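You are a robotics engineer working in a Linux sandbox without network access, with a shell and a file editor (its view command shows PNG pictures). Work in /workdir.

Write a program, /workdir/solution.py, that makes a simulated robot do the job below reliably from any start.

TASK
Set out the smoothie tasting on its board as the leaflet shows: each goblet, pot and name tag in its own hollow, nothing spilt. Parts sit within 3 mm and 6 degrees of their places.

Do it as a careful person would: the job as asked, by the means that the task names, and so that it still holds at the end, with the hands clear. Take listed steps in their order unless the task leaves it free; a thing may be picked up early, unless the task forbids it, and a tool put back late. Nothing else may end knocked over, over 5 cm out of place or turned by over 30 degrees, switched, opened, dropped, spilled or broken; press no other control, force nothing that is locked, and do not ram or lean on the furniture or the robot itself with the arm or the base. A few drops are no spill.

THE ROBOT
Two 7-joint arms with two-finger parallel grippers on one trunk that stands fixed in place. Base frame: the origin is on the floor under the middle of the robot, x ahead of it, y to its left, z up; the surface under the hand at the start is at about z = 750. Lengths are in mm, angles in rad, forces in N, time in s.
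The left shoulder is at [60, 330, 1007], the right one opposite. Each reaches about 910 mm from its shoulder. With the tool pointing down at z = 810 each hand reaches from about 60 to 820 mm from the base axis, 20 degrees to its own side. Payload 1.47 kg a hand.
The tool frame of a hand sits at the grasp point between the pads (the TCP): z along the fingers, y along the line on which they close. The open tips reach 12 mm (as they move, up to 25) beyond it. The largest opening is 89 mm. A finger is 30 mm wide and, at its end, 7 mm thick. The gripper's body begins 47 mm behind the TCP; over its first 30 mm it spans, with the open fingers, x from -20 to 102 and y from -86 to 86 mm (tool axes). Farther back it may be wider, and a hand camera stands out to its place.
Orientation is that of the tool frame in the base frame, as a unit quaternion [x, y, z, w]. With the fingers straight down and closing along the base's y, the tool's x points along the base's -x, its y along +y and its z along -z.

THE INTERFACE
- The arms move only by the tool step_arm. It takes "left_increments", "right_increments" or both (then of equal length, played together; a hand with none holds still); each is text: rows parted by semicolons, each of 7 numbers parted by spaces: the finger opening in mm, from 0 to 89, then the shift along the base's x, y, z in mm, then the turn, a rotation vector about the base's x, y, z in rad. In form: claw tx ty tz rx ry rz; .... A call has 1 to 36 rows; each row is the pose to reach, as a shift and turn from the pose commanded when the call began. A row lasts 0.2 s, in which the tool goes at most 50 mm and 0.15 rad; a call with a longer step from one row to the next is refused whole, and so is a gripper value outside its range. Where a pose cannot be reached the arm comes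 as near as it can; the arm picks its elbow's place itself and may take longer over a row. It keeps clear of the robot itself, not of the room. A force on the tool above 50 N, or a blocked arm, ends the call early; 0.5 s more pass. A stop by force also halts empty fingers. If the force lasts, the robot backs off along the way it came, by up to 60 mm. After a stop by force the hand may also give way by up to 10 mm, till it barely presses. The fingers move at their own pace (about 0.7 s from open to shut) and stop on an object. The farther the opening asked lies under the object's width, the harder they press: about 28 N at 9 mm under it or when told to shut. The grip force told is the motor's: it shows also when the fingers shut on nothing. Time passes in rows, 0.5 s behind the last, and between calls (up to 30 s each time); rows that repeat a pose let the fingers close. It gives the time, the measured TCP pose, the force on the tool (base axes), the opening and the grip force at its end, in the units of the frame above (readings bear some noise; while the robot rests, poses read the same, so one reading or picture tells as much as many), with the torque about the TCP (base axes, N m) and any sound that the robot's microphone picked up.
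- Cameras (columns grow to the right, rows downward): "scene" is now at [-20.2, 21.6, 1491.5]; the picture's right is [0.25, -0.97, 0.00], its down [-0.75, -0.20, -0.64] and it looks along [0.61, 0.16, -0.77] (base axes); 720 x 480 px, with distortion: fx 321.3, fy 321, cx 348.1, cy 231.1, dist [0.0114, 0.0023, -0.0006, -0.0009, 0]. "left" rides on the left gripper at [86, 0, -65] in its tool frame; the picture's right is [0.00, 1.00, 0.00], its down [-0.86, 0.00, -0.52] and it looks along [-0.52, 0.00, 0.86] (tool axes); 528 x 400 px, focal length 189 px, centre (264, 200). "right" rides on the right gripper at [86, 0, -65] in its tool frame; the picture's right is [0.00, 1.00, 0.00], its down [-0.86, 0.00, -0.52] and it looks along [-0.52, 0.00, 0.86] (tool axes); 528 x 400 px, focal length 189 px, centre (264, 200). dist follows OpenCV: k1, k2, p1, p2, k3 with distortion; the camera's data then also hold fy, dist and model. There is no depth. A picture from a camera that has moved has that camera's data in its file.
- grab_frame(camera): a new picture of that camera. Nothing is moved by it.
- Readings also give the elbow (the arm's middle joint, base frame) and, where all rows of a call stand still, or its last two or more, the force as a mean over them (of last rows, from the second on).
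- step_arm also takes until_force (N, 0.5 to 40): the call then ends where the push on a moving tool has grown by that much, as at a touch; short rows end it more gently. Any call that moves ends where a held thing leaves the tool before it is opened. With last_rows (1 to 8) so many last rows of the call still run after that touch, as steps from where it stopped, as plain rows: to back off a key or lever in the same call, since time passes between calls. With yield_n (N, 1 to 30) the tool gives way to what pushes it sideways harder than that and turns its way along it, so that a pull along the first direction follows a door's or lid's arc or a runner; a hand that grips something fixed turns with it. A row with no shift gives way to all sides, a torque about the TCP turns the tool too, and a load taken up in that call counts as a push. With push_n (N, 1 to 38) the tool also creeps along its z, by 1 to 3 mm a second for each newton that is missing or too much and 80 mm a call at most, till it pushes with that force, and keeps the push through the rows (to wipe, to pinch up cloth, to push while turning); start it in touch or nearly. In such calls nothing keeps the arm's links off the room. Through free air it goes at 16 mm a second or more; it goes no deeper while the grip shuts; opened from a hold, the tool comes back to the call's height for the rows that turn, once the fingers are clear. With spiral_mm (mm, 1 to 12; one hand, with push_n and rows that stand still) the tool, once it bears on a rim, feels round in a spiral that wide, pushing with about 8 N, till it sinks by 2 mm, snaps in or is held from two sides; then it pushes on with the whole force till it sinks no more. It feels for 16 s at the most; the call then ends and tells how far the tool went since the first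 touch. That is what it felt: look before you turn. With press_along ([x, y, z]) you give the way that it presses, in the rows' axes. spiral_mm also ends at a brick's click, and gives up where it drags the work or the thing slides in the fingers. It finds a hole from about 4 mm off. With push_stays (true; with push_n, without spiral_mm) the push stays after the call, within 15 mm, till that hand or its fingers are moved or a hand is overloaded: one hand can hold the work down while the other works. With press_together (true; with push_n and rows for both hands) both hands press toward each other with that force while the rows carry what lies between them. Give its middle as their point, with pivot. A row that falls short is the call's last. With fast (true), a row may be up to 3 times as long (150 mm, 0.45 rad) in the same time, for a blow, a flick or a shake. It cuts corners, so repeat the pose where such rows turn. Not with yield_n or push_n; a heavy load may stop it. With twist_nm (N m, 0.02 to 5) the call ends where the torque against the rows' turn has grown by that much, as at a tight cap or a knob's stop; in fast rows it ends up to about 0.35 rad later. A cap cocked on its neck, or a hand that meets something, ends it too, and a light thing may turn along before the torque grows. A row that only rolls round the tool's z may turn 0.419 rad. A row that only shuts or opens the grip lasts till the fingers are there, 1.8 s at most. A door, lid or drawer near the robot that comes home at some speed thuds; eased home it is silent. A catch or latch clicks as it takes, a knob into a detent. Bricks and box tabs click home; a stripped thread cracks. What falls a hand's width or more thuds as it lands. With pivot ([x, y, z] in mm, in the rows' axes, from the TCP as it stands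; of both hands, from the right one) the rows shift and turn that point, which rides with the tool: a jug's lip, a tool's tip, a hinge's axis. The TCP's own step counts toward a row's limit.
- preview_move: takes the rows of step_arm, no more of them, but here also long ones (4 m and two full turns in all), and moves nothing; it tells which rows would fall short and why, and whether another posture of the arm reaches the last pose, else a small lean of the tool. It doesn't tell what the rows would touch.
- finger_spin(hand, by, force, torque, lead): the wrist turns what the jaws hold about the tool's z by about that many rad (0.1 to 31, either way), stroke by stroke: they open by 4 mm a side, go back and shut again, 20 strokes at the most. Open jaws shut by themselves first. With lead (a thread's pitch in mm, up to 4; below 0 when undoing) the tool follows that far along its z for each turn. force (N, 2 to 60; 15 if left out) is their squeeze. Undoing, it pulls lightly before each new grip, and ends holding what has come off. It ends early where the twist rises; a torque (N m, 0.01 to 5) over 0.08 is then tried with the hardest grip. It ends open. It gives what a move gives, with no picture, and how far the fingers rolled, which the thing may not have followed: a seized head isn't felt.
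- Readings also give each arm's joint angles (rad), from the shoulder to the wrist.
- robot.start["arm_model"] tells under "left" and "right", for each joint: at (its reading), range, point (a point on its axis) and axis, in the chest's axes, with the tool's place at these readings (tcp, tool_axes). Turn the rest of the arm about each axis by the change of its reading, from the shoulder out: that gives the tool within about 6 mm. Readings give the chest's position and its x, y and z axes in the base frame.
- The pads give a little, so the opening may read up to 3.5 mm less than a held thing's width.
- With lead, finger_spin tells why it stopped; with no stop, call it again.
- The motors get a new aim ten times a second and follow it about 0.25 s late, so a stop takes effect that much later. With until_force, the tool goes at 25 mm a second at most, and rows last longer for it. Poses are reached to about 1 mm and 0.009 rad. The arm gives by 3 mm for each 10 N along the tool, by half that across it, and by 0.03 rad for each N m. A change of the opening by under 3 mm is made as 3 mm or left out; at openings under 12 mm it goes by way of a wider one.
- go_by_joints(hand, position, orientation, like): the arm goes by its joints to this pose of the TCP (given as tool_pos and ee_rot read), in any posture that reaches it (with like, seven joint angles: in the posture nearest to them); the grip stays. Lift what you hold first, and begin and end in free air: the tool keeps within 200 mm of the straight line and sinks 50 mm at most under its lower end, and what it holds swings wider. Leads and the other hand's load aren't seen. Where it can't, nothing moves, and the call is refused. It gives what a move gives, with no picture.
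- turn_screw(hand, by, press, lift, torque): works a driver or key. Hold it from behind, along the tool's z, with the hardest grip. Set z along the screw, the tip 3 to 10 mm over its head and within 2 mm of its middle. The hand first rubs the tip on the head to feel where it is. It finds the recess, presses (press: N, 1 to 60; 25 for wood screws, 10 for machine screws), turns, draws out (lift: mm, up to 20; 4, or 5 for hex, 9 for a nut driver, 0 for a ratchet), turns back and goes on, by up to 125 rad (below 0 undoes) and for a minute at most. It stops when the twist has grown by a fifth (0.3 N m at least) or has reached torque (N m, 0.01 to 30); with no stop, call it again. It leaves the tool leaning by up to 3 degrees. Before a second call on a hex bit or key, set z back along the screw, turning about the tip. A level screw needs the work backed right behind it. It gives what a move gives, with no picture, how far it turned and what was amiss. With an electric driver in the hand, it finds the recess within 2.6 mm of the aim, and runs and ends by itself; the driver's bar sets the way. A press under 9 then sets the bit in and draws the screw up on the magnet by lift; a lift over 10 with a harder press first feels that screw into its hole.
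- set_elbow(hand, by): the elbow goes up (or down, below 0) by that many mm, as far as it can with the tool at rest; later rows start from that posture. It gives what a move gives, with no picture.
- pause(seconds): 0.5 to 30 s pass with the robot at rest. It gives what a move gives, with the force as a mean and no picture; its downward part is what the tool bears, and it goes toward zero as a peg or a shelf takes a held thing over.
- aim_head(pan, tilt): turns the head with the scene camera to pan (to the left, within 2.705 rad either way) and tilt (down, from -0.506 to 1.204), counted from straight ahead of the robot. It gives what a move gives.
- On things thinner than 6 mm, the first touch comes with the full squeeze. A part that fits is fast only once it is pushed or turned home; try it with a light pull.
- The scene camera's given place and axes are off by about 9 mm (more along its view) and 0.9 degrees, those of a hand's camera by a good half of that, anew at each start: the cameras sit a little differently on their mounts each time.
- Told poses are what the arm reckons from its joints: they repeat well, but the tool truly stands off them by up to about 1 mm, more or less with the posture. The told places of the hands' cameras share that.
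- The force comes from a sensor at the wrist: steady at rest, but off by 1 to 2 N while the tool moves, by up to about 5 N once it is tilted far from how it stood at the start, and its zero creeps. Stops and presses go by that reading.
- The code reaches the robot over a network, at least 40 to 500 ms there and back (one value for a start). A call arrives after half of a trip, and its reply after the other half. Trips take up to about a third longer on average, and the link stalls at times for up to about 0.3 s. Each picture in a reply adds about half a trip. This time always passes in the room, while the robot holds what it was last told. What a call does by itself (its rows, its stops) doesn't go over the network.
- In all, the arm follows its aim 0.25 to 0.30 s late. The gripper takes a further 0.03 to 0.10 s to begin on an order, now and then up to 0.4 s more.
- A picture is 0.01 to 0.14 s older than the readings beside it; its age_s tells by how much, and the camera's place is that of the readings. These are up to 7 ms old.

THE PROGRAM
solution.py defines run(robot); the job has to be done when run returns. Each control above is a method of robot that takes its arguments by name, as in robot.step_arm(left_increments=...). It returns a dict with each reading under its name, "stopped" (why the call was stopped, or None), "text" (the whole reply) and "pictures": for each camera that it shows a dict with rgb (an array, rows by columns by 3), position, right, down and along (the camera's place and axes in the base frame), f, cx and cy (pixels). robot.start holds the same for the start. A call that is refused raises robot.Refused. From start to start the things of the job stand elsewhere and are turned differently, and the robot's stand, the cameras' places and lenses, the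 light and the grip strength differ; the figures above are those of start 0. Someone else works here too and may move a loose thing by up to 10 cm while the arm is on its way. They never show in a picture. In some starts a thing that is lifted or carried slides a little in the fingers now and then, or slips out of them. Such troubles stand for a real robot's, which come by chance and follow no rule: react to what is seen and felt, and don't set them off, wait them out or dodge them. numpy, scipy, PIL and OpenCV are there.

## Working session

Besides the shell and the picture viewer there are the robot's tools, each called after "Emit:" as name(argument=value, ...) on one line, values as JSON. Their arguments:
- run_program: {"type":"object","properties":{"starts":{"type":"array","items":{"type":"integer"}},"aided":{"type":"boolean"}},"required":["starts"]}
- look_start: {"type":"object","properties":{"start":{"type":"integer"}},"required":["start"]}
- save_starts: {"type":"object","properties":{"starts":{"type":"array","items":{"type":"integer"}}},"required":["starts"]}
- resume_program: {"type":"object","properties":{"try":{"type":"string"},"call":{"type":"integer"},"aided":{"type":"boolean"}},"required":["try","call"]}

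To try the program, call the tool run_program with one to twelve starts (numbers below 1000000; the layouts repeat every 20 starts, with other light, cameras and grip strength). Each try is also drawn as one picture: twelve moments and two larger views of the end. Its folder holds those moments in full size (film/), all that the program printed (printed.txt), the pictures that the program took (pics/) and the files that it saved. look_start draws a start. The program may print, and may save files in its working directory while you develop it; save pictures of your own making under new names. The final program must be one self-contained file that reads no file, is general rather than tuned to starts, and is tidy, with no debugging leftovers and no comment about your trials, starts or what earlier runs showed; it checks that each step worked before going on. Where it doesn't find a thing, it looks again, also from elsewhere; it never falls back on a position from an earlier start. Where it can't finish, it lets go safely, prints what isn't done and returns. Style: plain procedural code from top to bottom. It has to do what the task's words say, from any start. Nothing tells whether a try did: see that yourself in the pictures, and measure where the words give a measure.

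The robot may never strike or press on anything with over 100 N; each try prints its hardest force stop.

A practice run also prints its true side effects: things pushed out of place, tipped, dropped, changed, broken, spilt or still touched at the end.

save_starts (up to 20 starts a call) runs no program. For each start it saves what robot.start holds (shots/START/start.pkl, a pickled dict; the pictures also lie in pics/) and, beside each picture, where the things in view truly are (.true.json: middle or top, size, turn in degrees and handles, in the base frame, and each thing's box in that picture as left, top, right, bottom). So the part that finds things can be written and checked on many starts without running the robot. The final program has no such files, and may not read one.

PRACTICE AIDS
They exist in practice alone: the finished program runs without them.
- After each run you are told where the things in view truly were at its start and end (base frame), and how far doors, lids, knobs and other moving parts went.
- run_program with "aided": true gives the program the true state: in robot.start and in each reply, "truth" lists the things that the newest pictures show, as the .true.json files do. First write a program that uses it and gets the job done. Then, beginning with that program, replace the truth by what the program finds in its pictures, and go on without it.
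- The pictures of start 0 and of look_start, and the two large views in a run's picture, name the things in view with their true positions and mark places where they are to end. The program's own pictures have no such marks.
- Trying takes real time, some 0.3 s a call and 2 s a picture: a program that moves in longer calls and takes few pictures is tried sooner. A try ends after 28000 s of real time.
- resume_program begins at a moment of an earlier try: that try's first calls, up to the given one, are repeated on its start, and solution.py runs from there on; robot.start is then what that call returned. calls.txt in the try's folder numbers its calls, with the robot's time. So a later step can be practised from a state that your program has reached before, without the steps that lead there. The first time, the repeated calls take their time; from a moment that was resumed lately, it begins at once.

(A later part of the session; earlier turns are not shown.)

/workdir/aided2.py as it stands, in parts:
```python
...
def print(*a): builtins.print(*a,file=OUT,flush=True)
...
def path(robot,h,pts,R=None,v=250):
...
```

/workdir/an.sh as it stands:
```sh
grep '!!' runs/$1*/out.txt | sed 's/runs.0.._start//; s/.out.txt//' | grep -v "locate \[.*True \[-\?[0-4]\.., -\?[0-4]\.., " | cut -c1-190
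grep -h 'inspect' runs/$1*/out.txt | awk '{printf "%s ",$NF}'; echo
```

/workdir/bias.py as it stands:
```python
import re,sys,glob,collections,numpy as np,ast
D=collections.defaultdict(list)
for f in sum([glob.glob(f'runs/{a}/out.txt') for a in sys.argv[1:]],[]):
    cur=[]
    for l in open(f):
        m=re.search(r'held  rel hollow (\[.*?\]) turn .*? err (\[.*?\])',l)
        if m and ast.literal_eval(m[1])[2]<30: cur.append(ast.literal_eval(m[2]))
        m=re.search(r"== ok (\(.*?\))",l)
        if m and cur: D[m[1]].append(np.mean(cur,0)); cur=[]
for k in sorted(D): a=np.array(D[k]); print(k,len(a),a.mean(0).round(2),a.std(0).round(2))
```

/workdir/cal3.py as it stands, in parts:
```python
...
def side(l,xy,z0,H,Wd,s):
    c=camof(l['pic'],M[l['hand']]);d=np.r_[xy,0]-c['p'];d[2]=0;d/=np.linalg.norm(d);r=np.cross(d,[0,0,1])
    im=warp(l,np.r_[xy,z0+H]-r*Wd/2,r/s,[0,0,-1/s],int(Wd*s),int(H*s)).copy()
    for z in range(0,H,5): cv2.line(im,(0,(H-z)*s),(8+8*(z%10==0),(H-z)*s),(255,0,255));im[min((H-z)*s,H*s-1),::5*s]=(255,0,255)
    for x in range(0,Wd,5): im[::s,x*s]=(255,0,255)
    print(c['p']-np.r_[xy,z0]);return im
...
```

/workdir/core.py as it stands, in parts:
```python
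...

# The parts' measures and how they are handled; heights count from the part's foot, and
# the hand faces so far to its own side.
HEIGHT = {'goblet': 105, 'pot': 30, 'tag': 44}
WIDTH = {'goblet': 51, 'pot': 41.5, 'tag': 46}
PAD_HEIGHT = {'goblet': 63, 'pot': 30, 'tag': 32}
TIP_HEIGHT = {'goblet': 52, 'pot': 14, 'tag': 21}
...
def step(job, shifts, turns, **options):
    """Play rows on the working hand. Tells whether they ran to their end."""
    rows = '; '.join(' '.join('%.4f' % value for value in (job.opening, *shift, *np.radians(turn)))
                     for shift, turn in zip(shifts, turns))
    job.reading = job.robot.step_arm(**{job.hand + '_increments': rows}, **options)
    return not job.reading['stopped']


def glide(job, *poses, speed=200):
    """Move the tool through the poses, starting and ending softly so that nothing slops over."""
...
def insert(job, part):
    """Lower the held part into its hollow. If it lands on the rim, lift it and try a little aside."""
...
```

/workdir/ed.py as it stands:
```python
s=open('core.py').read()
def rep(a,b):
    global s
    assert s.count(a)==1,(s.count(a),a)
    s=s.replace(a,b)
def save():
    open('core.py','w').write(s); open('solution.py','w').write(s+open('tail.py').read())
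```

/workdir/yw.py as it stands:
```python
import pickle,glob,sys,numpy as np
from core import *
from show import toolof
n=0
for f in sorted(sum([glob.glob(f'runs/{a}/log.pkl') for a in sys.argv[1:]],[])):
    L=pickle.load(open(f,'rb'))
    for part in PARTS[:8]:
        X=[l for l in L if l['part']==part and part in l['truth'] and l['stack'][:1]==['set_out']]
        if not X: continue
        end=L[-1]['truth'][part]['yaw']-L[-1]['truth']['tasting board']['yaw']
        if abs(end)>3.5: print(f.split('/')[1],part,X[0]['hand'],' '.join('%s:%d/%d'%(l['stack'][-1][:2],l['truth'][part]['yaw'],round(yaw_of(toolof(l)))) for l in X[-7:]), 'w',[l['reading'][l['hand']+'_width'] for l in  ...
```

Emit:
run_program(starts=[165,167,169,172,174,176,178,179,181,186], aided=true)

```text
start 165: the program ran to its end; ended at 446 s after 308 calls; force stops 0; side effects: none; picture: runs/018_start165/film.png
truly, at the start (base frame, mm): tasting board middle [546.0, 69.0, 761.0], turned -90.0 degrees; red-stemmed goblet middle [714.0, 394.0, 806.0], turned -90.0 degrees; date pot middle [624.0, -259.0, 769.0], turned -90.0 degrees; date name tag middle [720.0, -166.0, 776.0], turned -90.0 degrees; blue-stemmed goblet middle [599.0, 304.0, 806.0], turned -90.0 degrees; sesame pot middle [752.0, -259.0, 769.0], turned -90.0 degrees; sesame name tag middle [558.0, -166.0, 776.0], turned -90.0 degrees; green-stemmed goblet middle [714.0, 304.0, 806.0], turned -90.0 degrees; mango pot middle [560.0, -259.0, 769.0], turned -90.0 degrees; mango name tag middle [666.0, -166.0, 776.0], turned -90.0 degrees; yellow-stemmed goblet middle [599.0, 394.0, 806.0], turned -90.0 degrees; berry pot middle [688.0, -259.0, 769.0], turned -90.0 degrees; berry name tag middle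 [612.0, -166.0, 776.0], turned -90.0 degrees; garnish tray middle [656.0, -211.0, 757.0], turned -90.0 degrees
truly, at the end (base frame, mm): tasting board middle [546.0, 69.0, 761.0], turned -90.0 degrees; red-stemmed goblet middle [596.0, 174.0, 815.0], turned -90.0 degrees; date pot middle [530.0, 173.0, 778.0], turned -90.0 degrees; date name tag middle [481.0, 174.0, 785.0], turned -90.0 degrees; blue-stemmed goblet middle [596.0, 105.0, 815.0], turned -83.0 degrees; sesame pot middle [529.0, 103.0, 778.0], turned -90.0 degrees; sesame name tag middle [482.0, 104.0, 785.0], turned -90.0 degrees; green-stemmed goblet middle [596.0, 34.0, 815.0], turned -89.0 degrees; mango pot middle [530.0, 34.0, 778.0], turned -90.0 degrees; mango name tag middle [482.0, 34.0, 785.0], turned -90.0 degrees; yellow-stemmed goblet middle [596.0, -35.0, 815.0], turned -90.0 degrees; berry pot middle [530.0, -36.0, 778.0], turned -90.0 degrees; berry name tag middle [482.0, -36.0, 785.0], turned -90.0 degrees; goblet tray middle [656.0, 349.0, 756.0], turned -90.0 degrees
The tasting is set out.

start 167: the program ran to its end; ended at 378 s after 301 calls; force stops 0; side effects: none; picture: runs/018_start167/film.png
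truly, at the start (base frame, mm): tasting board middle [496.0, 119.0, 761.0], turned -90.0 degrees; red-stemmed goblet middle [664.0, 444.0, 806.0], turned -90.0 degrees; date pot middle [574.0, -209.0, 769.0], turned -90.0 degrees; date name tag middle [670.0, -116.0, 776.0], turned -90.0 degrees; blue-stemmed goblet middle [549.0, 354.0, 806.0], turned -90.0 degrees; sesame pot middle [702.0, -209.0, 769.0], turned -90.0 degrees; sesame name tag middle [508.0, -116.0, 776.0], turned -90.0 degrees; green-stemmed goblet middle [664.0, 354.0, 806.0], turned -90.0 degrees; mango pot middle [510.0, -209.0, 769.0], turned -90.0 degrees; mango name tag middle [616.0, -116.0, 776.0], turned -90.0 degrees; yellow-stemmed goblet middle [549.0, 444.0, 806.0], turned -90.0 degrees; berry pot middle [638.0, -209.0, 769.0], turned -90.0 degrees; berry name tag middle [562.0, -116.0, 776.0], turned -90.0 degrees; garnish tray middle [606.0, -161.0, 757.0], turned -90.0 degrees; goblet tray middle [606.0, 399.0, 756.0], turned -90.0 degrees; smoothie tasting leaflet middle [856.0, 119.0, 883.0], turned -90.0 degrees
truly, at the end (base frame, mm): tasting board middle [496.0, 119.0, 761.0], turned -90.0 degrees; red-stemmed goblet middle [546.0, 224.0, 815.0], turned -89.0 degrees; date pot middle [480.0, 225.0, 778.0], turned -90.0 degrees; date name tag middle [432.0, 224.0, 785.0], turned -90.0 degrees; blue-stemmed goblet middle [546.0, 154.0, 815.0], turned -90.0 degrees; sesame pot middle [480.0, 155.0, 778.0], turned -90.0 degrees; sesame name tag middle [432.0, 154.0, 785.0], turned -90.0 degrees; green-stemmed goblet middle [546.0, 84.0, 815.0], turned -91.0 degrees; mango pot middle [481.0, 84.0, 778.0], turned -90.0 degrees; mango name tag middle [432.0, 85.0, 785.0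], turned -90.0 degrees; yellow-stemmed goblet middle [546.0, 15.0, 815.0], turned -90.0 degrees; berry pot middle [480.0, 15.0, 778.0], turned -90.0 degrees; berry name tag middle [432.0, 14.0, 785.0], turned -90.0 degrees; goblet tray middle [606.0, 399.0, 756.0], turned -90.0 degrees
The tasting is set out.

start 169: the program ran to its end; ended at 446 s after 298 calls; force stops 0; side effects: none; picture: runs/018_start169/film.png
truly, at the start (base frame, mm): tasting board middle [446.0, 69.0, 761.0], turned -90.0 degrees; red-stemmed goblet middle [614.0, 394.0, 806.0], turned -90.0 degrees; date pot middle [524.0, -259.0, 769.0], turned -90.0 degrees; date name tag middle [620.0, -166.0, 776.0], turned -90.0 degrees; blue-stemmed goblet middle [499.0, 304.0, 806.0], turned -90.0 degrees; sesame pot middle [652.0, -259.0, 769.0], turned -90.0 degrees; sesame name tag middle [458.0, -166.0, 776.0], turned -90.0 degrees; green-stemmed goblet middle [614.0, 304.0, 806.0], turned -90.0 degrees; mango pot middle [460.0, -259.0, 769.0], turned -90.0 degrees; mango name tag middle [566.0, -166.0, 776.0], turned -90.0 degrees; yellow-stemmed goblet middle [499.0, 394.0, 806.0], turned -90.0 degrees; berry pot middle [588.0, -259.0, 769.0], turned -90.0 degrees; berry name tag middle [512.0, -166.0, 776.0], turned -90.0 degrees; garnish tray middle [556.0, -211.0, 757.0], turned -90.0 degrees; goblet tray middle [556.0, 349.0, 756.0], turned -90.0 degrees; smoothie tasting leaflet middle [806.0, 69.0, 883.0], turned -90.0 degrees
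truly, at the end (base frame, mm): tasting board middle [446.0, 69.0, 761.0], turned -90.0 degrees; red-stemmed goblet middle [497.0, 174.0, 815.0], turned -89.0 degrees; date pot middle [430.0, 174.0, 778.0], turned -90.0 degrees; date name tag middle [382.0, 175.0, 785.0], turned -90.0 degrees; blue-stemmed goblet middle [497.0, 104.0, 815.0], turned -90.0 degrees; sesame pot middle [429.0, 104.0, 778.0], turned -90.0 degrees; sesame name tag middle [381.0, 104.0, 785.0], turned -90.0 degrees; green-stemmed goblet middle [496.0, 33.0, 815.0], turned -90.0 degrees; mango pot middle [430.0, 34.0, 778.0], turned -90.0 degrees; mango name tag middle [382.0, 34.0, 785.0], turned -90.0 degrees; yellow-stemmed goblet middle [496.0, -36.0, 815.0], turned -90.0 degrees; berry pot middle [430.0, -36.0, 778.0], turned -90.0 degrees; berry name tag middle [383.0, -35.0, 785.0], turned -90.0 degrees; goblet tray middle [556.0, 349.0, 756.0], turned -90.0 degrees; garnish tray middle [556.0, -211.0, 757.0], turned -90.0 degrees
The tasting is set out.

start 172: the program ran to its end; ended at 377 s after 307 calls; force stops 0; side effects: none; picture: runs/018_start172/film.png
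truly, at the start (base frame, mm): tasting board middle [389.0, 18.0, 761.0], turned -88.0 degrees; red-stemmed goblet middle [564.0, 344.0, 806.0], turned -90.0 degrees; date pot middle [474.0, -309.0, 769.0], turned -90.0 degrees; date name tag middle [570.0, -216.0, 776.0], turned -90.0 degrees; blue-stemmed goblet middle [449.0, 254.0, 806.0], turned -90.0 degrees; sesame pot middle [602.0, -309.0, 769.0], turned -90.0 degrees; sesame name tag middle [408.0, -216.0, 776.0], turned -90.0 degrees; green-stemmed goblet middle [564.0, 254.0, 806.0], turned -90.0 degrees; mango pot middle [410.0, -309.0, 769.0], turned -90.0 degrees; mango name tag middle [516.0, -216.0, 776.0], turned -90.0 degrees; yellow-stemmed goblet middle [449.0, 344.0, 806.0], turned -90.0 degrees; berry pot middle [538.0, -309.0, 769.0], turned -90.0 degrees; berry name tag middle [462.0, -216.0, 776.0], turned -90.0 degrees; garnish tray middle [506.0, -261.0, 757.0], turned -90.0 degrees; smoothie tasting leaflet middle [756.0, 19.0, 883.0], turned -90.0 degrees; goblet tray middle [506.0, 299.0, 756.0], turned -90.0 degrees
truly, at the end (base frame, mm): tasting board middle [389.0, 18.0, 761.0], turned -88.0 degrees; red-stemmed goblet middle [434.0, 124.0, 815.0], turned -87.0 degrees; date pot middle [369.0, 122.0, 778.0], turned -87.0 degrees; date name tag middle [320.0, 120.0, 785.0], turned -88.0 degrees; blue-stemmed goblet middle [437.0, 55.0, 815.0], turned -87.0 degrees; sesame pot middle [372.0, 52.0, 778.0], turned -87.0 degrees; sesame name tag middle [322.0, 50.0, 785.0], turned -87.0 degrees; green-stemmed goblet middle [440.0, -15.0, 815.0], turned -87.0 degrees; mango pot middle [374.0, -18.0, 778.0], turned -87.0 degrees; mango name tag middle [326.0, -20.0, 785.0],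 turned -88.0 degrees; yellow-stemmed goblet middle [443.0, -85.0, 815.0], turned -88.0 degrees; berry pot middle [376.0, -87.0, 778.0], turned -87.0 degrees; berry name tag middle [330.0, -90.0, 785.0], turned -88.0 degrees; goblet tray middle [506.0, 299.0, 756.0], turned -90.0 degrees; garnish tray middle [506.0, -261.0, 757.0], turned -90.0 degrees
The tasting is set out.

start 174: the program ran to its end; ended at 536 s after 310 calls; force stops 0; side effects: none; picture: runs/018_start174/film.png
truly, at the start (base frame, mm): tasting board middle [539.0, 114.0, 761.0], turned -89.0 degrees; red-stemmed goblet middle [714.0, 444.0, 806.0], turned -90.0 degrees; date pot middle [624.0, -209.0, 769.0], turned -90.0 degrees; date name tag middle [720.0, -116.0, 776.0], turned -90.0 degrees; blue-stemmed goblet middle [599.0, 354.0, 806.0], turned -90.0 degrees; sesame pot middle [752.0, -209.0, 769.0], turned -90.0 degrees; sesame name tag middle [558.0, -116.0, 776.0], turned -90.0 degrees; green-stemmed goblet middle [714.0, 354.0, 806.0], turned -90.0 degrees; mango pot middle [560.0, -209.0, 769.0], turned -90.0 degrees; mango name tag middle [666.0, -116.0, 776.0], turned -90.0 degrees; yellow-stemmed goblet middle [599.0, 444.0, 806.0], turned -90.0 degrees; berry pot middle [688.0, -209.0, 769.0], turned -90.0 degrees; berry name tag middle [612.0, -116.0, 776.0], turned -90.0 degrees; garnish tray middle [656.0, -161.0, 757.0], turned -90.0 degrees; goblet tray middle [656.0, 399.0, 756.0], turned -90.0 degrees
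truly, at the end (base frame, mm): tasting board middle [539.0, 114.0, 761.0], turned -89.0 degrees; red-stemmed goblet middle [587.0, 221.0, 815.0], turned -85.0 degrees; date pot middle [520.0, 218.0, 778.0], turned -88.0 degrees; date name tag middle [473.0, 218.0, 785.0], turned -89.0 degrees; blue-stemmed goblet middle [589.0, 150.0, 815.0], turned -88.0 degrees; sesame pot middle [523.0, 148.0, 778.0], turned -87.0 degrees; sesame name tag middle [474.0, 148.0, 785.0], turned -89.0 degrees; green-stemmed goblet middle [590.0, 79.0, 815.0], turned -89.0 degrees; mango pot middle [525.0, 79.0, 778.0], turned -88.0 degrees; mango name tag middle [477.0, 77.0, 785.0], turned -88.0 degrees; yellow-stemmed goblet middle [592.0, 11.0, 815.0], turned -89.0 degrees; berry pot middle [527.0, 9.0, 778.0], turned -88.0 degrees; berry name tag middle [478.0, 8.0, 785.0], turned -88.0 degrees; goblet tray middle [656.0, 399.0, 756.0], turned -90.0 degrees
The tasting is set out.

start 176: the program ran to its end; ended at 398 s after 294 calls; force stops 0; side effects: none; picture: runs/018_start176/film.png
truly, at the start (base frame, mm): tasting board middle [546.0, 219.0, 761.0], turned -90.0 degrees; red-stemmed goblet middle [713.0, 544.0, 806.0], turned -90.0 degrees; date pot middle [624.0, -109.0, 769.0], turned -90.0 degrees; date name tag middle [720.0, -16.0, 776.0], turned -90.0 degrees; blue-stemmed goblet middle [598.0, 454.0, 806.0], turned -90.0 degrees; sesame pot middle [752.0, -109.0, 769.0], turned -90.0 degrees; sesame name tag middle [558.0, -16.0, 776.0], turned -90.0 degrees; green-stemmed goblet middle [713.0, 454.0, 806.0], turned -90.0 degrees; mango pot middle [560.0, -109.0, 769.0], turned -90.0 degrees; mango name tag middle [666.0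, -16.0, 776.0], turned -90.0 degrees; yellow-stemmed goblet middle [598.0, 544.0, 806.0], turned -90.0 degrees; berry pot middle [688.0, -109.0, 769.0], turned -90.0 degrees; berry name tag middle [612.0, -16.0, 776.0], turned -90.0 degrees; garnish tray middle [656.0, -61.0, 757.0], turned -90.0 degrees
truly, at the end (base frame, mm): tasting board middle [546.0, 219.0, 761.0], turned -90.0 degrees; red-stemmed goblet middle [596.0, 324.0, 815.0], turned -89.0 degrees; date pot middle [530.0, 324.0, 778.0], turned -90.0 degrees; date name tag middle [482.0, 324.0, 785.0], turned -89.0 degrees; blue-stemmed goblet middle [596.0, 254.0, 815.0], turned -90.0 degrees; sesame pot middle [530.0, 255.0, 778.0], turned -90.0 degrees; sesame name tag middle [482.0, 254.0, 785.0], turned -90.0 degrees; green-stemmed goblet middle [597.0, 184.0, 815.0], turned -87.0 degrees; mango pot middle [530.0, 184.0, 778.0], turned -90.0 degrees; mango name tag middle [482.0, 184.0, 785.0], turned -90.0 degrees; yellow-stemmed goblet middle [596.0, 114.0, 815.0], turned -90.0 degrees; berry pot middle [531.0, 114.0, 778.0], turned -90.0 degrees; berry name tag middle [482.0, 114.0, 785.0], turned -90.0 degrees; goblet tray middle [656.0, 499.0, 756.0], turned -90.0 degrees
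The tasting is set out.

start 178: the program ran to its end; ended at 382 s after 301 calls; force stops 0; side effects: none; picture: runs/018_start178/film.png
truly, at the start (base frame, mm): tasting board middle [430.0, 120.0, 761.0], turned -92.0 degrees; red-stemmed goblet middle [613.0, 444.0, 806.0], turned -90.0 degrees; date pot middle [524.0, -209.0, 769.0], turned -90.0 degrees; date name tag middle [620.0, -116.0, 776.0], turned -90.0 degrees; blue-stemmed goblet middle [498.0, 354.0, 806.0], turned -90.0 degrees; sesame pot middle [652.0, -209.0, 769.0], turned -90.0 degrees; sesame name tag middle [458.0, -116.0, 776.0], turned -90.0 degrees; green-stemmed goblet middle [613.0, 354.0, 806.0], turned -90.0 degrees; mango pot middle [460.0, -209.0, 769.0], turned -90.0 degrees; mango name tag middle [566.0, -116.0, 776.0], turned -90.0 degrees; yellow-stemmed goblet middle [498.0, 444.0, 806.0], turned -90.0 degrees; berry pot middle [588.0, -209.0, 769.0], turned -90.0 degrees; berry name tag middle [512.0, -116.0, 776.0], turned -90.0 degrees; garnish tray middle [556.0, -161.0, 757.0], turned -90.0 degrees; smoothie tasting leaflet middle [806.0, 119.0, 883.0], turned -90.0 degrees; goblet tray middle [556.0, 399.0, 756.0], turned -90.0 degrees
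truly, at the end (base frame, mm): tasting board middle [430.0, 120.0, 761.0], turned -92.0 degrees; red-stemmed goblet middle [482.0, 224.0, 815.0], turned -91.0 degrees; date pot middle [417.0, 227.0, 778.0], turned -91.0 degrees; date name tag middle [368.0, 227.0, 785.0], turned -92.0 degrees; blue-stemmed goblet middle [481.0, 154.0, 815.0], turned -91.0 degrees; sesame pot middle [414.0, 155.0, 778.0], turned -91.0 degrees; sesame name tag middle [366.0, 157.0, 785.0], turned -91.0 degrees; green-stemmed goblet middle [478.0, 84.0, 815.0], turned -90.0 degrees; mango pot middle [412.0, 86.0, 778.0], turned -91.0 degrees; mango name tag middle [364.0, 88.0, 785.0], turned -92.0 degrees; yellow-stemmed goblet middle [477.0, 14.0, 815.0], turned -90.0 degrees; berry pot middle [411.0, 16.0, 778.0], turned -91.0 degrees; berry name tag middle [363.0, 17.0, 785.0], turned -92.0 degrees; goblet tray middle [556.0, 399.0, 756.0], turned -90.0 degrees
The tasting is set out.

start 179: the program ran to its end; ended at 378 s after 297 calls; force stops 0; side effects: none; picture: runs/018_start179/film.png
truly, at the start (base frame, mm): tasting board middle [446.0, 69.0, 761.0], turned -90.0 degrees; red-stemmed goblet middle [614.0, 394.0, 806.0], turned -90.0 degrees; date pot middle [524.0, -259.0, 769.0], turned -90.0 degrees; date name tag middle [620.0, -166.0, 776.0], turned -90.0 degrees; blue-stemmed goblet middle [499.0, 304.0, 806.0], turned -90.0 degrees; sesame pot middle [652.0, -259.0, 769.0], turned -90.0 degrees; sesame name tag middle [458.0, -166.0, 776.0], turned -90.0 degrees; green-stemmed goblet middle [614.0, 304.0, 806.0], turned -90.0 degrees; mango pot middle [460.0, -259.0, 769.0], turned -90.0 degrees; mango name tag middle [566.0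, -166.0, 776.0], turned -90.0 degrees; yellow-stemmed goblet middle [499.0, 394.0, 806.0], turned -90.0 degrees; berry pot middle [588.0, -259.0, 769.0], turned -90.0 degrees; berry name tag middle [512.0, -166.0, 776.0], turned -90.0 degrees; garnish tray middle [556.0, -211.0, 757.0], turned -90.0 degrees; goblet tray middle [556.0, 349.0, 756.0], turned -90.0 degrees; smoothie tasting leaflet middle [806.0, 69.0, 883.0], turned -90.0 degrees
truly, at the end (base frame, mm): tasting board middle [446.0, 69.0, 761.0], turned -90.0 degrees; red-stemmed goblet middle [496.0, 174.0, 815.0], turned -89.0 degrees; date pot middle [429.0, 174.0, 778.0], turned -90.0 degrees; date name tag middle [382.0, 174.0, 785.0], turned -89.0 degrees; blue-stemmed goblet middle [496.0, 104.0, 815.0], turned -90.0 degrees; sesame pot middle [431.0, 103.0, 778.0], turned -89.0 degrees; sesame name tag middle [381.0, 104.0, 785.0], turned -90.0 degrees; green-stemmed goblet middle [496.0, 34.0, 815.0], turned -90.0 degrees; mango pot middle [430.0, 34.0, 778.0], turned -89.0 degrees; mango name tag middle [382.0, 34.0, 785.0], turned -90.0 degrees; yellow-stemmed goblet middle [496.0, -36.0, 815.0], turned -90.0 degrees; berry pot middle [430.0, -35.0, 778.0], turned -89.0 degrees; berry name tag middle [382.0, -36.0, 785.0], turned -89.0 degrees; goblet tray middle [556.0, 349.0, 756.0], turned -90.0 degrees; garnish tray middle [556.0, -211.0, 757.0], turned -90.0 degrees
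The tasting is set out.

start 181: the program ran to its end; ended at 525 s after 305 calls; force stops 0; side effects: none; picture: runs/018_start181/film.png
truly, at the start (base frame, mm): tasting board middle [388.0, 17.0, 761.0], turned -88.0 degrees; red-stemmed goblet middle [564.0, 344.0, 806.0], turned -90.0 degrees; date pot middle [474.0, -309.0, 769.0], turned -90.0 degrees; date name tag middle [570.0, -216.0, 776.0], turned -90.0 degrees; blue-stemmed goblet middle [449.0, 254.0, 806.0], turned -90.0 degrees; sesame pot middle [602.0, -309.0, 769.0], turned -90.0 degrees; sesame name tag middle [408.0, -216.0, 776.0], turned -90.0 degrees; green-stemmed goblet middle [564.0, 254.0, 806.0], turned -90.0 degrees; mango pot middle [410.0, -309.0, 769.0], turned -90.0 degrees; mango name tag middle [516.0, -216.0, 776.0], turned -90.0 degrees; yellow-stemmed goblet middle [449.0, 344.0, 806.0], turned -90.0 degrees; berry pot middle [538.0, -309.0, 769.0], turned -90.0 degrees; berry name tag middle [462.0, -216.0, 776.0], turned -90.0 degrees; garnish tray middle [506.0, -261.0, 757.0], turned -90.0 degrees; smoothie tasting leaflet middle [756.0, 19.0, 883.0], turned -90.0 degrees; goblet tray middle [506.0, 299.0, 756.0], turned -90.0 degrees
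truly, at the end (base frame, mm): tasting board middle [388.0, 17.0, 761.0], turned -88.0 degrees; red-stemmed goblet middle [433.0, 123.0, 815.0], turned -88.0 degrees; date pot middle [368.0, 121.0, 778.0], turned -88.0 degrees; date name tag middle [319.0, 119.0, 785.0], turned -87.0 degrees; blue-stemmed goblet middle [436.0, 54.0, 815.0], turned -87.0 degrees; sesame pot middle [370.0, 51.0, 778.0], turned -87.0 degrees; sesame name tag middle [322.0, 50.0, 785.0], turned -87.0 degrees; green-stemmed goblet middle [440.0, -16.0, 815.0], turned -88.0 degrees; mango pot middle [373.0, -18.0, 778.0], turned -87.0 degrees; mango name tag middle [326.0, -20.0, 785.0], turned -89.0 degrees; yellow-stemmed goblet middle [442.0, -85.0, 815.0], turned -88.0 degrees; berry pot middle [376.0, -88.0, 778.0], turned -87.0 degrees; berry name tag middle [329.0, -91.0, 785.0], turned -88.0 degrees; goblet tray middle [506.0, 299.0, 756.0], turned -90.0 degrees; garnish tray middle [506.0, -261.0, 757.0], turned -90.0 degrees
The tasting is set out.

start 186: the program ran to its end; ended at 432 s after 291 calls; force stops 0; side effects: none; picture: runs/018_start186/film.png
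truly, at the start (base frame, mm): tasting board middle [546.0, 169.0, 761.0], turned -90.0 degrees; red-stemmed goblet middle [714.0, 494.0, 806.0], turned -90.0 degrees; date pot middle [624.0, -159.0, 769.0], turned -90.0 degrees; date name tag middle [720.0, -66.0, 776.0], turned -90.0 degrees; blue-stemmed goblet middle [599.0, 404.0, 806.0], turned -90.0 degrees; sesame pot middle [752.0, -159.0, 769.0], turned -90.0 degrees; sesame name tag middle [558.0, -66.0, 776.0], turned -90.0 degrees; green-stemmed goblet middle [714.0, 404.0, 806.0], turned -90.0 degrees; mango pot middle [560.0, -159.0, 769.0], turned -90.0 degrees; mango name tag middle [666.0, -66.0, 776.0], turned -90.0 degrees; yellow-stemmed goblet middle [599.0, 494.0, 806.0], turned -90.0 degrees; berry pot middle [688.0, -159.0, 769.0], turned -90.0 degrees; berry name tag middle [612.0, -66.0, 776.0], turned -90.0 degrees; garnish tray middle [656.0, -111.0, 757.0], turned -90.0 degrees; goblet tray middle [656.0, 449.0, 756.0], turned -90.0 degrees
truly, at the end (base frame, mm): tasting board middle [546.0, 169.0, 761.0], turned -90.0 degrees; red-stemmed goblet middle [596.0, 274.0, 815.0], turned -90.0 degrees; date pot middle [531.0, 274.0, 778.0], turned -91.0 degrees; date name tag middle [482.0, 275.0, 785.0], turned -90.0 degrees; blue-stemmed goblet middle [596.0, 205.0, 815.0], turned -90.0 degrees; sesame pot middle [529.0, 204.0, 778.0], turned -90.0 degrees; sesame name tag middle [482.0, 204.0, 785.0], turned -90.0 degrees; green-stemmed goblet middle [597.0, 134.0, 815.0], turned -90.0 degrees; mango pot middle [530.0, 134.0, 778.0], turned -89.0 degrees; mango name tag middle [482.0, 134.0, 785.0], turned -90.0 degrees; yellow-stemmed goblet middle [595.0, 63.0, 815.0], turned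 -89.0 degrees; berry pot middle [531.0, 64.0, 778.0], turned -88.0 degrees; berry name tag middle [482.0, 64.0, 785.0], turned -90.0 degrees; goblet tray middle [656.0, 449.0, 756.0], turned -90.0 degrees
The tasting is set out.
```

```bash
cd /workdir; sh an.sh 018; python3 yw.py '018*'; python3 bias.py '018*'; python3 bias.py '017*'; grep -h ' held  ' runs/018_start165/out.txt | head -12
```

```text
165:57 t90 !! STOP ['set_out', 'carry'] stopped in row 8 (left hand): the held thing left the tool; the commanded pose is now the measured one
165:57 t90 !! failed carry 0.0
169:142 t221 !! MOVED sesame pot [652.0, -259.0, 769.0] -> [655.0, -229.0, 769.0] -91.0 0 ['set_out', 'pick']
169:142 t221 !! STOP ['set_out', 'pick'] stopped in row 7 (right hand): the force on the tool changed by as much as was asked; the commanded pose now lies on the row's line, as far along as 
169:142 t221 !! failed pick 61.6
174:160 t286 !! touch True above home 8.4 [-0.9, 0.3, -0.5]
186:178 t276 !! MOVED berry pot [688.0, -159.0, 769.0] -> [626.0, -157.0, 769.0] -89.0 0 ['set_out', 'pick']
186:179 t276 !! MOVED berry pot [626.0, -157.0, 769.0] -> [600.0, -156.0, 769.0] -88.0 0 ['set_out', 'pick', 'stayed']
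186:179 t276 !! locate ['pick', 'stayed'] ('pot', 'yellow') False None [0.0]
186:179 t276 !! failed pick 61.6
2.6 1.1 3.2 2.4 2.4 2.4 1.4 1.5 2.4 1.1 
018_start165 ('goblet', 'blue') left st:-83/82 li:-83/83 li:-83/83 li:-83/82 li:-83/82 in:-83/82 st:-83/82 w [49.2]
018_start174 ('goblet', 'red') left st:-90/82 st:-90/82 li:-85/84 li:-85/84 li:-85/84 in:-85/84 st:-85/84 w [50.1]
('goblet', 'blue') 10 [ 0.01 -0.08  0.49] [0.51 0.4  0.5 ]
('goblet', 'green') 10 [-0.04 -0.34  0.64] [0.38 0.19 0.33]
('goblet', 'red') 10 [-0.05 -0.26  0.28] [0.47 0.47 0.29]
('goblet', 'yellow') 10 [-0.29 -0.44  0.8 ] [0.52 0.18 0.33]
('pot', 'blue') 10 [ 0.23  0.31 -0.25] [0.47 0.36 0.41]
('pot', 'green') 10 [ 0.04 -0.04 -0.21] [0.46 0.38 0.18]
('pot', 'red') 10 [ 0.28  0.03 -0.38] [0.37 0.3  0.41]
('pot', 'yellow') 10 [ 0.2  -0.33 -0.18] [0.46 0.41 0.51]
('tag', 'blue') 10 [ 0.46 -0.17 -0.34] [0.6  0.4  0.27]
('tag', 'green') 10 [ 0.31 -0.18 -0.52] [0.41 0.49 0.27]
('tag', 'red') 10 [ 0.16 -0.05 -0.15] [0.5  0.44 0.32]
('tag', 'yellow') 10 [ 0.26 -0.17 -0.22] [0.47 0.47 0.34]
('goblet', 'blue') 12 [-0.22  0.21  0.16] [0.5  0.52 0.35]
('goblet', 'green') 12 [-0.22  0.05  0.19] [0.5  0.36 0.15]
('goblet', 'red') 12 [-0.07 -0.08  0.29] [0.53 0.39 0.31]
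('goblet', 'yellow') 12 [-0.   -0.35  0.38] [0.4  0.36 0.4 ]
('pot', 'blue') 12 [ 0.45  0.31 -0.43] [0.34 0.44 0.32]
('pot', 'green') 12 [-0.27  0.11  0.28] [0.41 0.49 0.34]
('pot', 'red') 12 [-0.11  0.1   0.05] [0.26 0.22 0.45]
('pot', 'yellow') 12 [-0.19 -0.14  0.19] [0.38 0.33 0.36]
('tag', 'blue') 12 [ 0.51 -0.04 -0.42] [0.38 0.49 0.28]
('tag', 'green') 12 [ 0.5  -0.18 -0.25] [0.44 0.39 0.39]
('tag', 'red') 12 [ 0.43 -0.01 -0.23] [0.34 0.47 0.28]
('tag', 'yellow') 12 [ 0.34 -0.32 -0.34] [0.44 0.36 0.49]
36 t62    held  rel hollow [0.3, 0.4, 122.3] turn [-0.1, -0.1, -0.1] err [-0.0, 0.7, -0.2] 0 q 0.71 w 50.5 F [0.1, 0.1, -0.9]
38 t64    held  rel hollow [0.2, -1.0, 20.5] turn [0.1, -0.2, 0.2] err [-0.2, 0.0, 0.0] 0 q 0.65 w 50.5 F [0.1, 0.0, -1.1]
40 t66    held  rel hollow [0.1, 0.1, 20.6] turn [0.1, -0.1, -0.0] err [-0.3, 0.1, 0.1] 0 q 0.68 w 50.5 F [-0.2, 0.1, -1.0]
72 t112    held  rel hollow [-0.8, 0.5, 123.0] turn [0.4, -0.1, 0.1] err [-0.0, 0.4, 0.5] 0 q 0.64 w 49.2 F [0.1, 0.1, -0.6]
74 t114    held  rel hollow [-0.2, -0.2, 20.2] turn [-0.1, -0.0, 0.2] err [-0.4, 1.0, 0.8] 0 q 0.65 w 49.2 F [-0.1, 0.0, -0.6]
76 t116    held  rel hollow [0.4, -0.9, 20.4] turn [-0.2, -0.1, -0.1] err [0.2, 0.4, 0.9] 0 q 0.65 w 49.2 F [0.1, -0.1, -1.0]
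78 t117    held  rel hollow [-0.4, 1.2, 19.6] turn [0.4, 0.5, -0.3] err [-0.1, 0.1, 1.1] 1 q 0.67 w 49.2 F [0.0, 0.0, -0.9]
97 t144    held  rel hollow [-0.1, -0.2, 123.1] turn [0.3, -0.2, -0.1] err [-0.3, -0.4, 0.6] 0 q 0.72 w 50.5 F [-0.1, 0.4, -0.8]
99 t147    held  rel hollow [0.4, 0.9, 20.3] turn [-0.0, -0.1, 0.5] err [0.3, -0.1, 0.8] 0 q 0.66 w 50.5 F [0.0, 0.1, -0.9]
118 t177    held  rel hollow [-0.1, -0.3, 122.7] turn [0.4, -0.0, -0.2] err [-0.0, 0.4, -0.8] 0 q 0.69 w 50.5 F [0.1, -0.1, -1.1]
120 t180    held  rel hollow [-0.4, -1.0, 21.4] turn [0.2, -0.0, 0.1] err [-0.2, -0.0, 0.9] 0 q 0.66 w 50.5 F [-0.1, 0.0, -0.7]
122 t181    held  rel hollow [-0.3, -0.6, 20.0] turn [0.2, -0.1, 0.1] err [-0.3, -0.7, 1.6] 0 q 0.66 w 50.5 F [-0.1, 0.0, -0.8]
```

```bash
cd /workdir; cat > /tmp/e.py <<'E'
import sys; sys.path.insert(0,'/workdir')
from ed import *
rep('''    job.reading = job.robot.step_arm(**{job.hand + '_increments': rows}, **options)
    return''','''    try:
        job.reading = job.robot.step_arm(**{job.hand + '_increments': rows}, **options)
    except job.robot.Refused:
        return False
    return''')
rep('''# The parts' measures and how they are handled; heights count from the part's foot, and
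# the hand faces so far to its own side.
HEIGHT = {'goblet': 105, 'pot': 30, 'tag': 44}
WIDTH = {'goblet': 51, 'pot': 41.5, 'tag': 46}
''','''# The parts' measures.
HEIGHT = {'goblet': 105, 'pot': 30, 'tag': 44}
WIDTH = {'goblet': 51, 'pot': 41.5, 'tag': 46}

# How a part is held: pads and finger tips above its foot, the hand's turn toward its own side,
# and the level of the foot on the way.
''')
save()
E
python3 /tmp/e.py; cp core.py solution.py; python3 -m pyflakes solution.py 2>&1 | head; python3 - <<'E'
import ast,re
s=open('/workdir/solution.py').read(); t=ast.parse(s)
names=[n.name for n in t.body if isinstance(n,ast.FunctionDef)]+[x.id for n in t.body if isinstance(n,ast.Assign) for x in ast.walk(n.targets[0]) if isinstance(x,ast.Name)]
print([n for n in names if len(re.findall(r'\b'+n+r'\b',s))<2], max(map(len,s.splitlines())), re.findall(r'truth|open\(|pickle|sleep|pause',s))
E
sed -n 14,48p solution.py; grep -n '#' solution.py | sed -n 1,60p | grep -v -- '-----'; md5sum solution.py
```

```text
python3.13: No module named pyflakes
['run'] 127 []

# The leaflet's layout on the board, in the leaflet's order: a row per kind, a column per colour.
ROWS = {'goblet': 50, 'pot': -16, 'tag': -64}
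COLUMNS = {'red': 105, 'blue': 35, 'green': -35, 'yellow': -105}
PARTS = list(product(ROWS, COLUMNS))

# Heights of the surfaces, and the board's measures.
TRAY_FLOOR = 754
BOARD_TOP = 773
HOLLOW_DEPTH = 10
BOARD_HALF = np.array([85, 145])

# The parts' measures.
HEIGHT = {'goblet': 105, 'pot': 30, 'tag': 44}
WIDTH = {'goblet': 51, 'pot': 41.5, 'tag': 46}

# How a part is held: pads and finger tips above its foot, the hand's turn toward its own side,
# and the level of the foot on the way.
PAD_HEIGHT = {'goblet': 63, 'pot': 30, 'tag': 32}
TIP_HEIGHT = {'goblet': 52, 'pot': 14, 'tag': 21}
FACING = {'goblet': 82.5, 'pot': 7.5, 'tag': 0}
CARRY_LEVEL = {'goblet': 886, 'pot': 822, 'tag': 825}

# The robot.
SIDE = {'left': 1, 'right': -1}
UPPER_ARM, FOREARM, SHOULDER_OFFSET, WRIST_TO_TCP = 297.7, 351.2, 76, 246.5
EASY_STRETCH, FULL_STRETCH = 630, 644
TIP_REACH = 23
TRAVEL_LEVEL = 950

# The merit that a sighting needs: in the open, and where the part is expected and partly hidden.
FIRM_MERIT, FAIR_MERIT = 0.95, 0.65

UP = np.array([0.0, 0.0, 1.0])

15:# The leaflet's layout on the board, in the leaflet's order: a row per kind, a column per colour.
20:# Heights of the surfaces, and the board's measures.
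26:# The parts' measures.
30:# How a part is held: pads and finger tips above its foot, the hand's turn toward its own side,
31:# and the level of the foot on the way.
37:# The robot.
44:# The merit that a sighting needs: in the open, and where the part is expected and partly hidden.
256:    if colour == 'wood':  # any edge counts but that of a dark finger
258:    else:  # an edge counts where the colour ends
796:        for colour in 2 * list(COLUMNS):  # a part that is hemmed in gets its turn after its neighbours
845fb64f375511e28fe93a9bb2f9078b  solution.py
```

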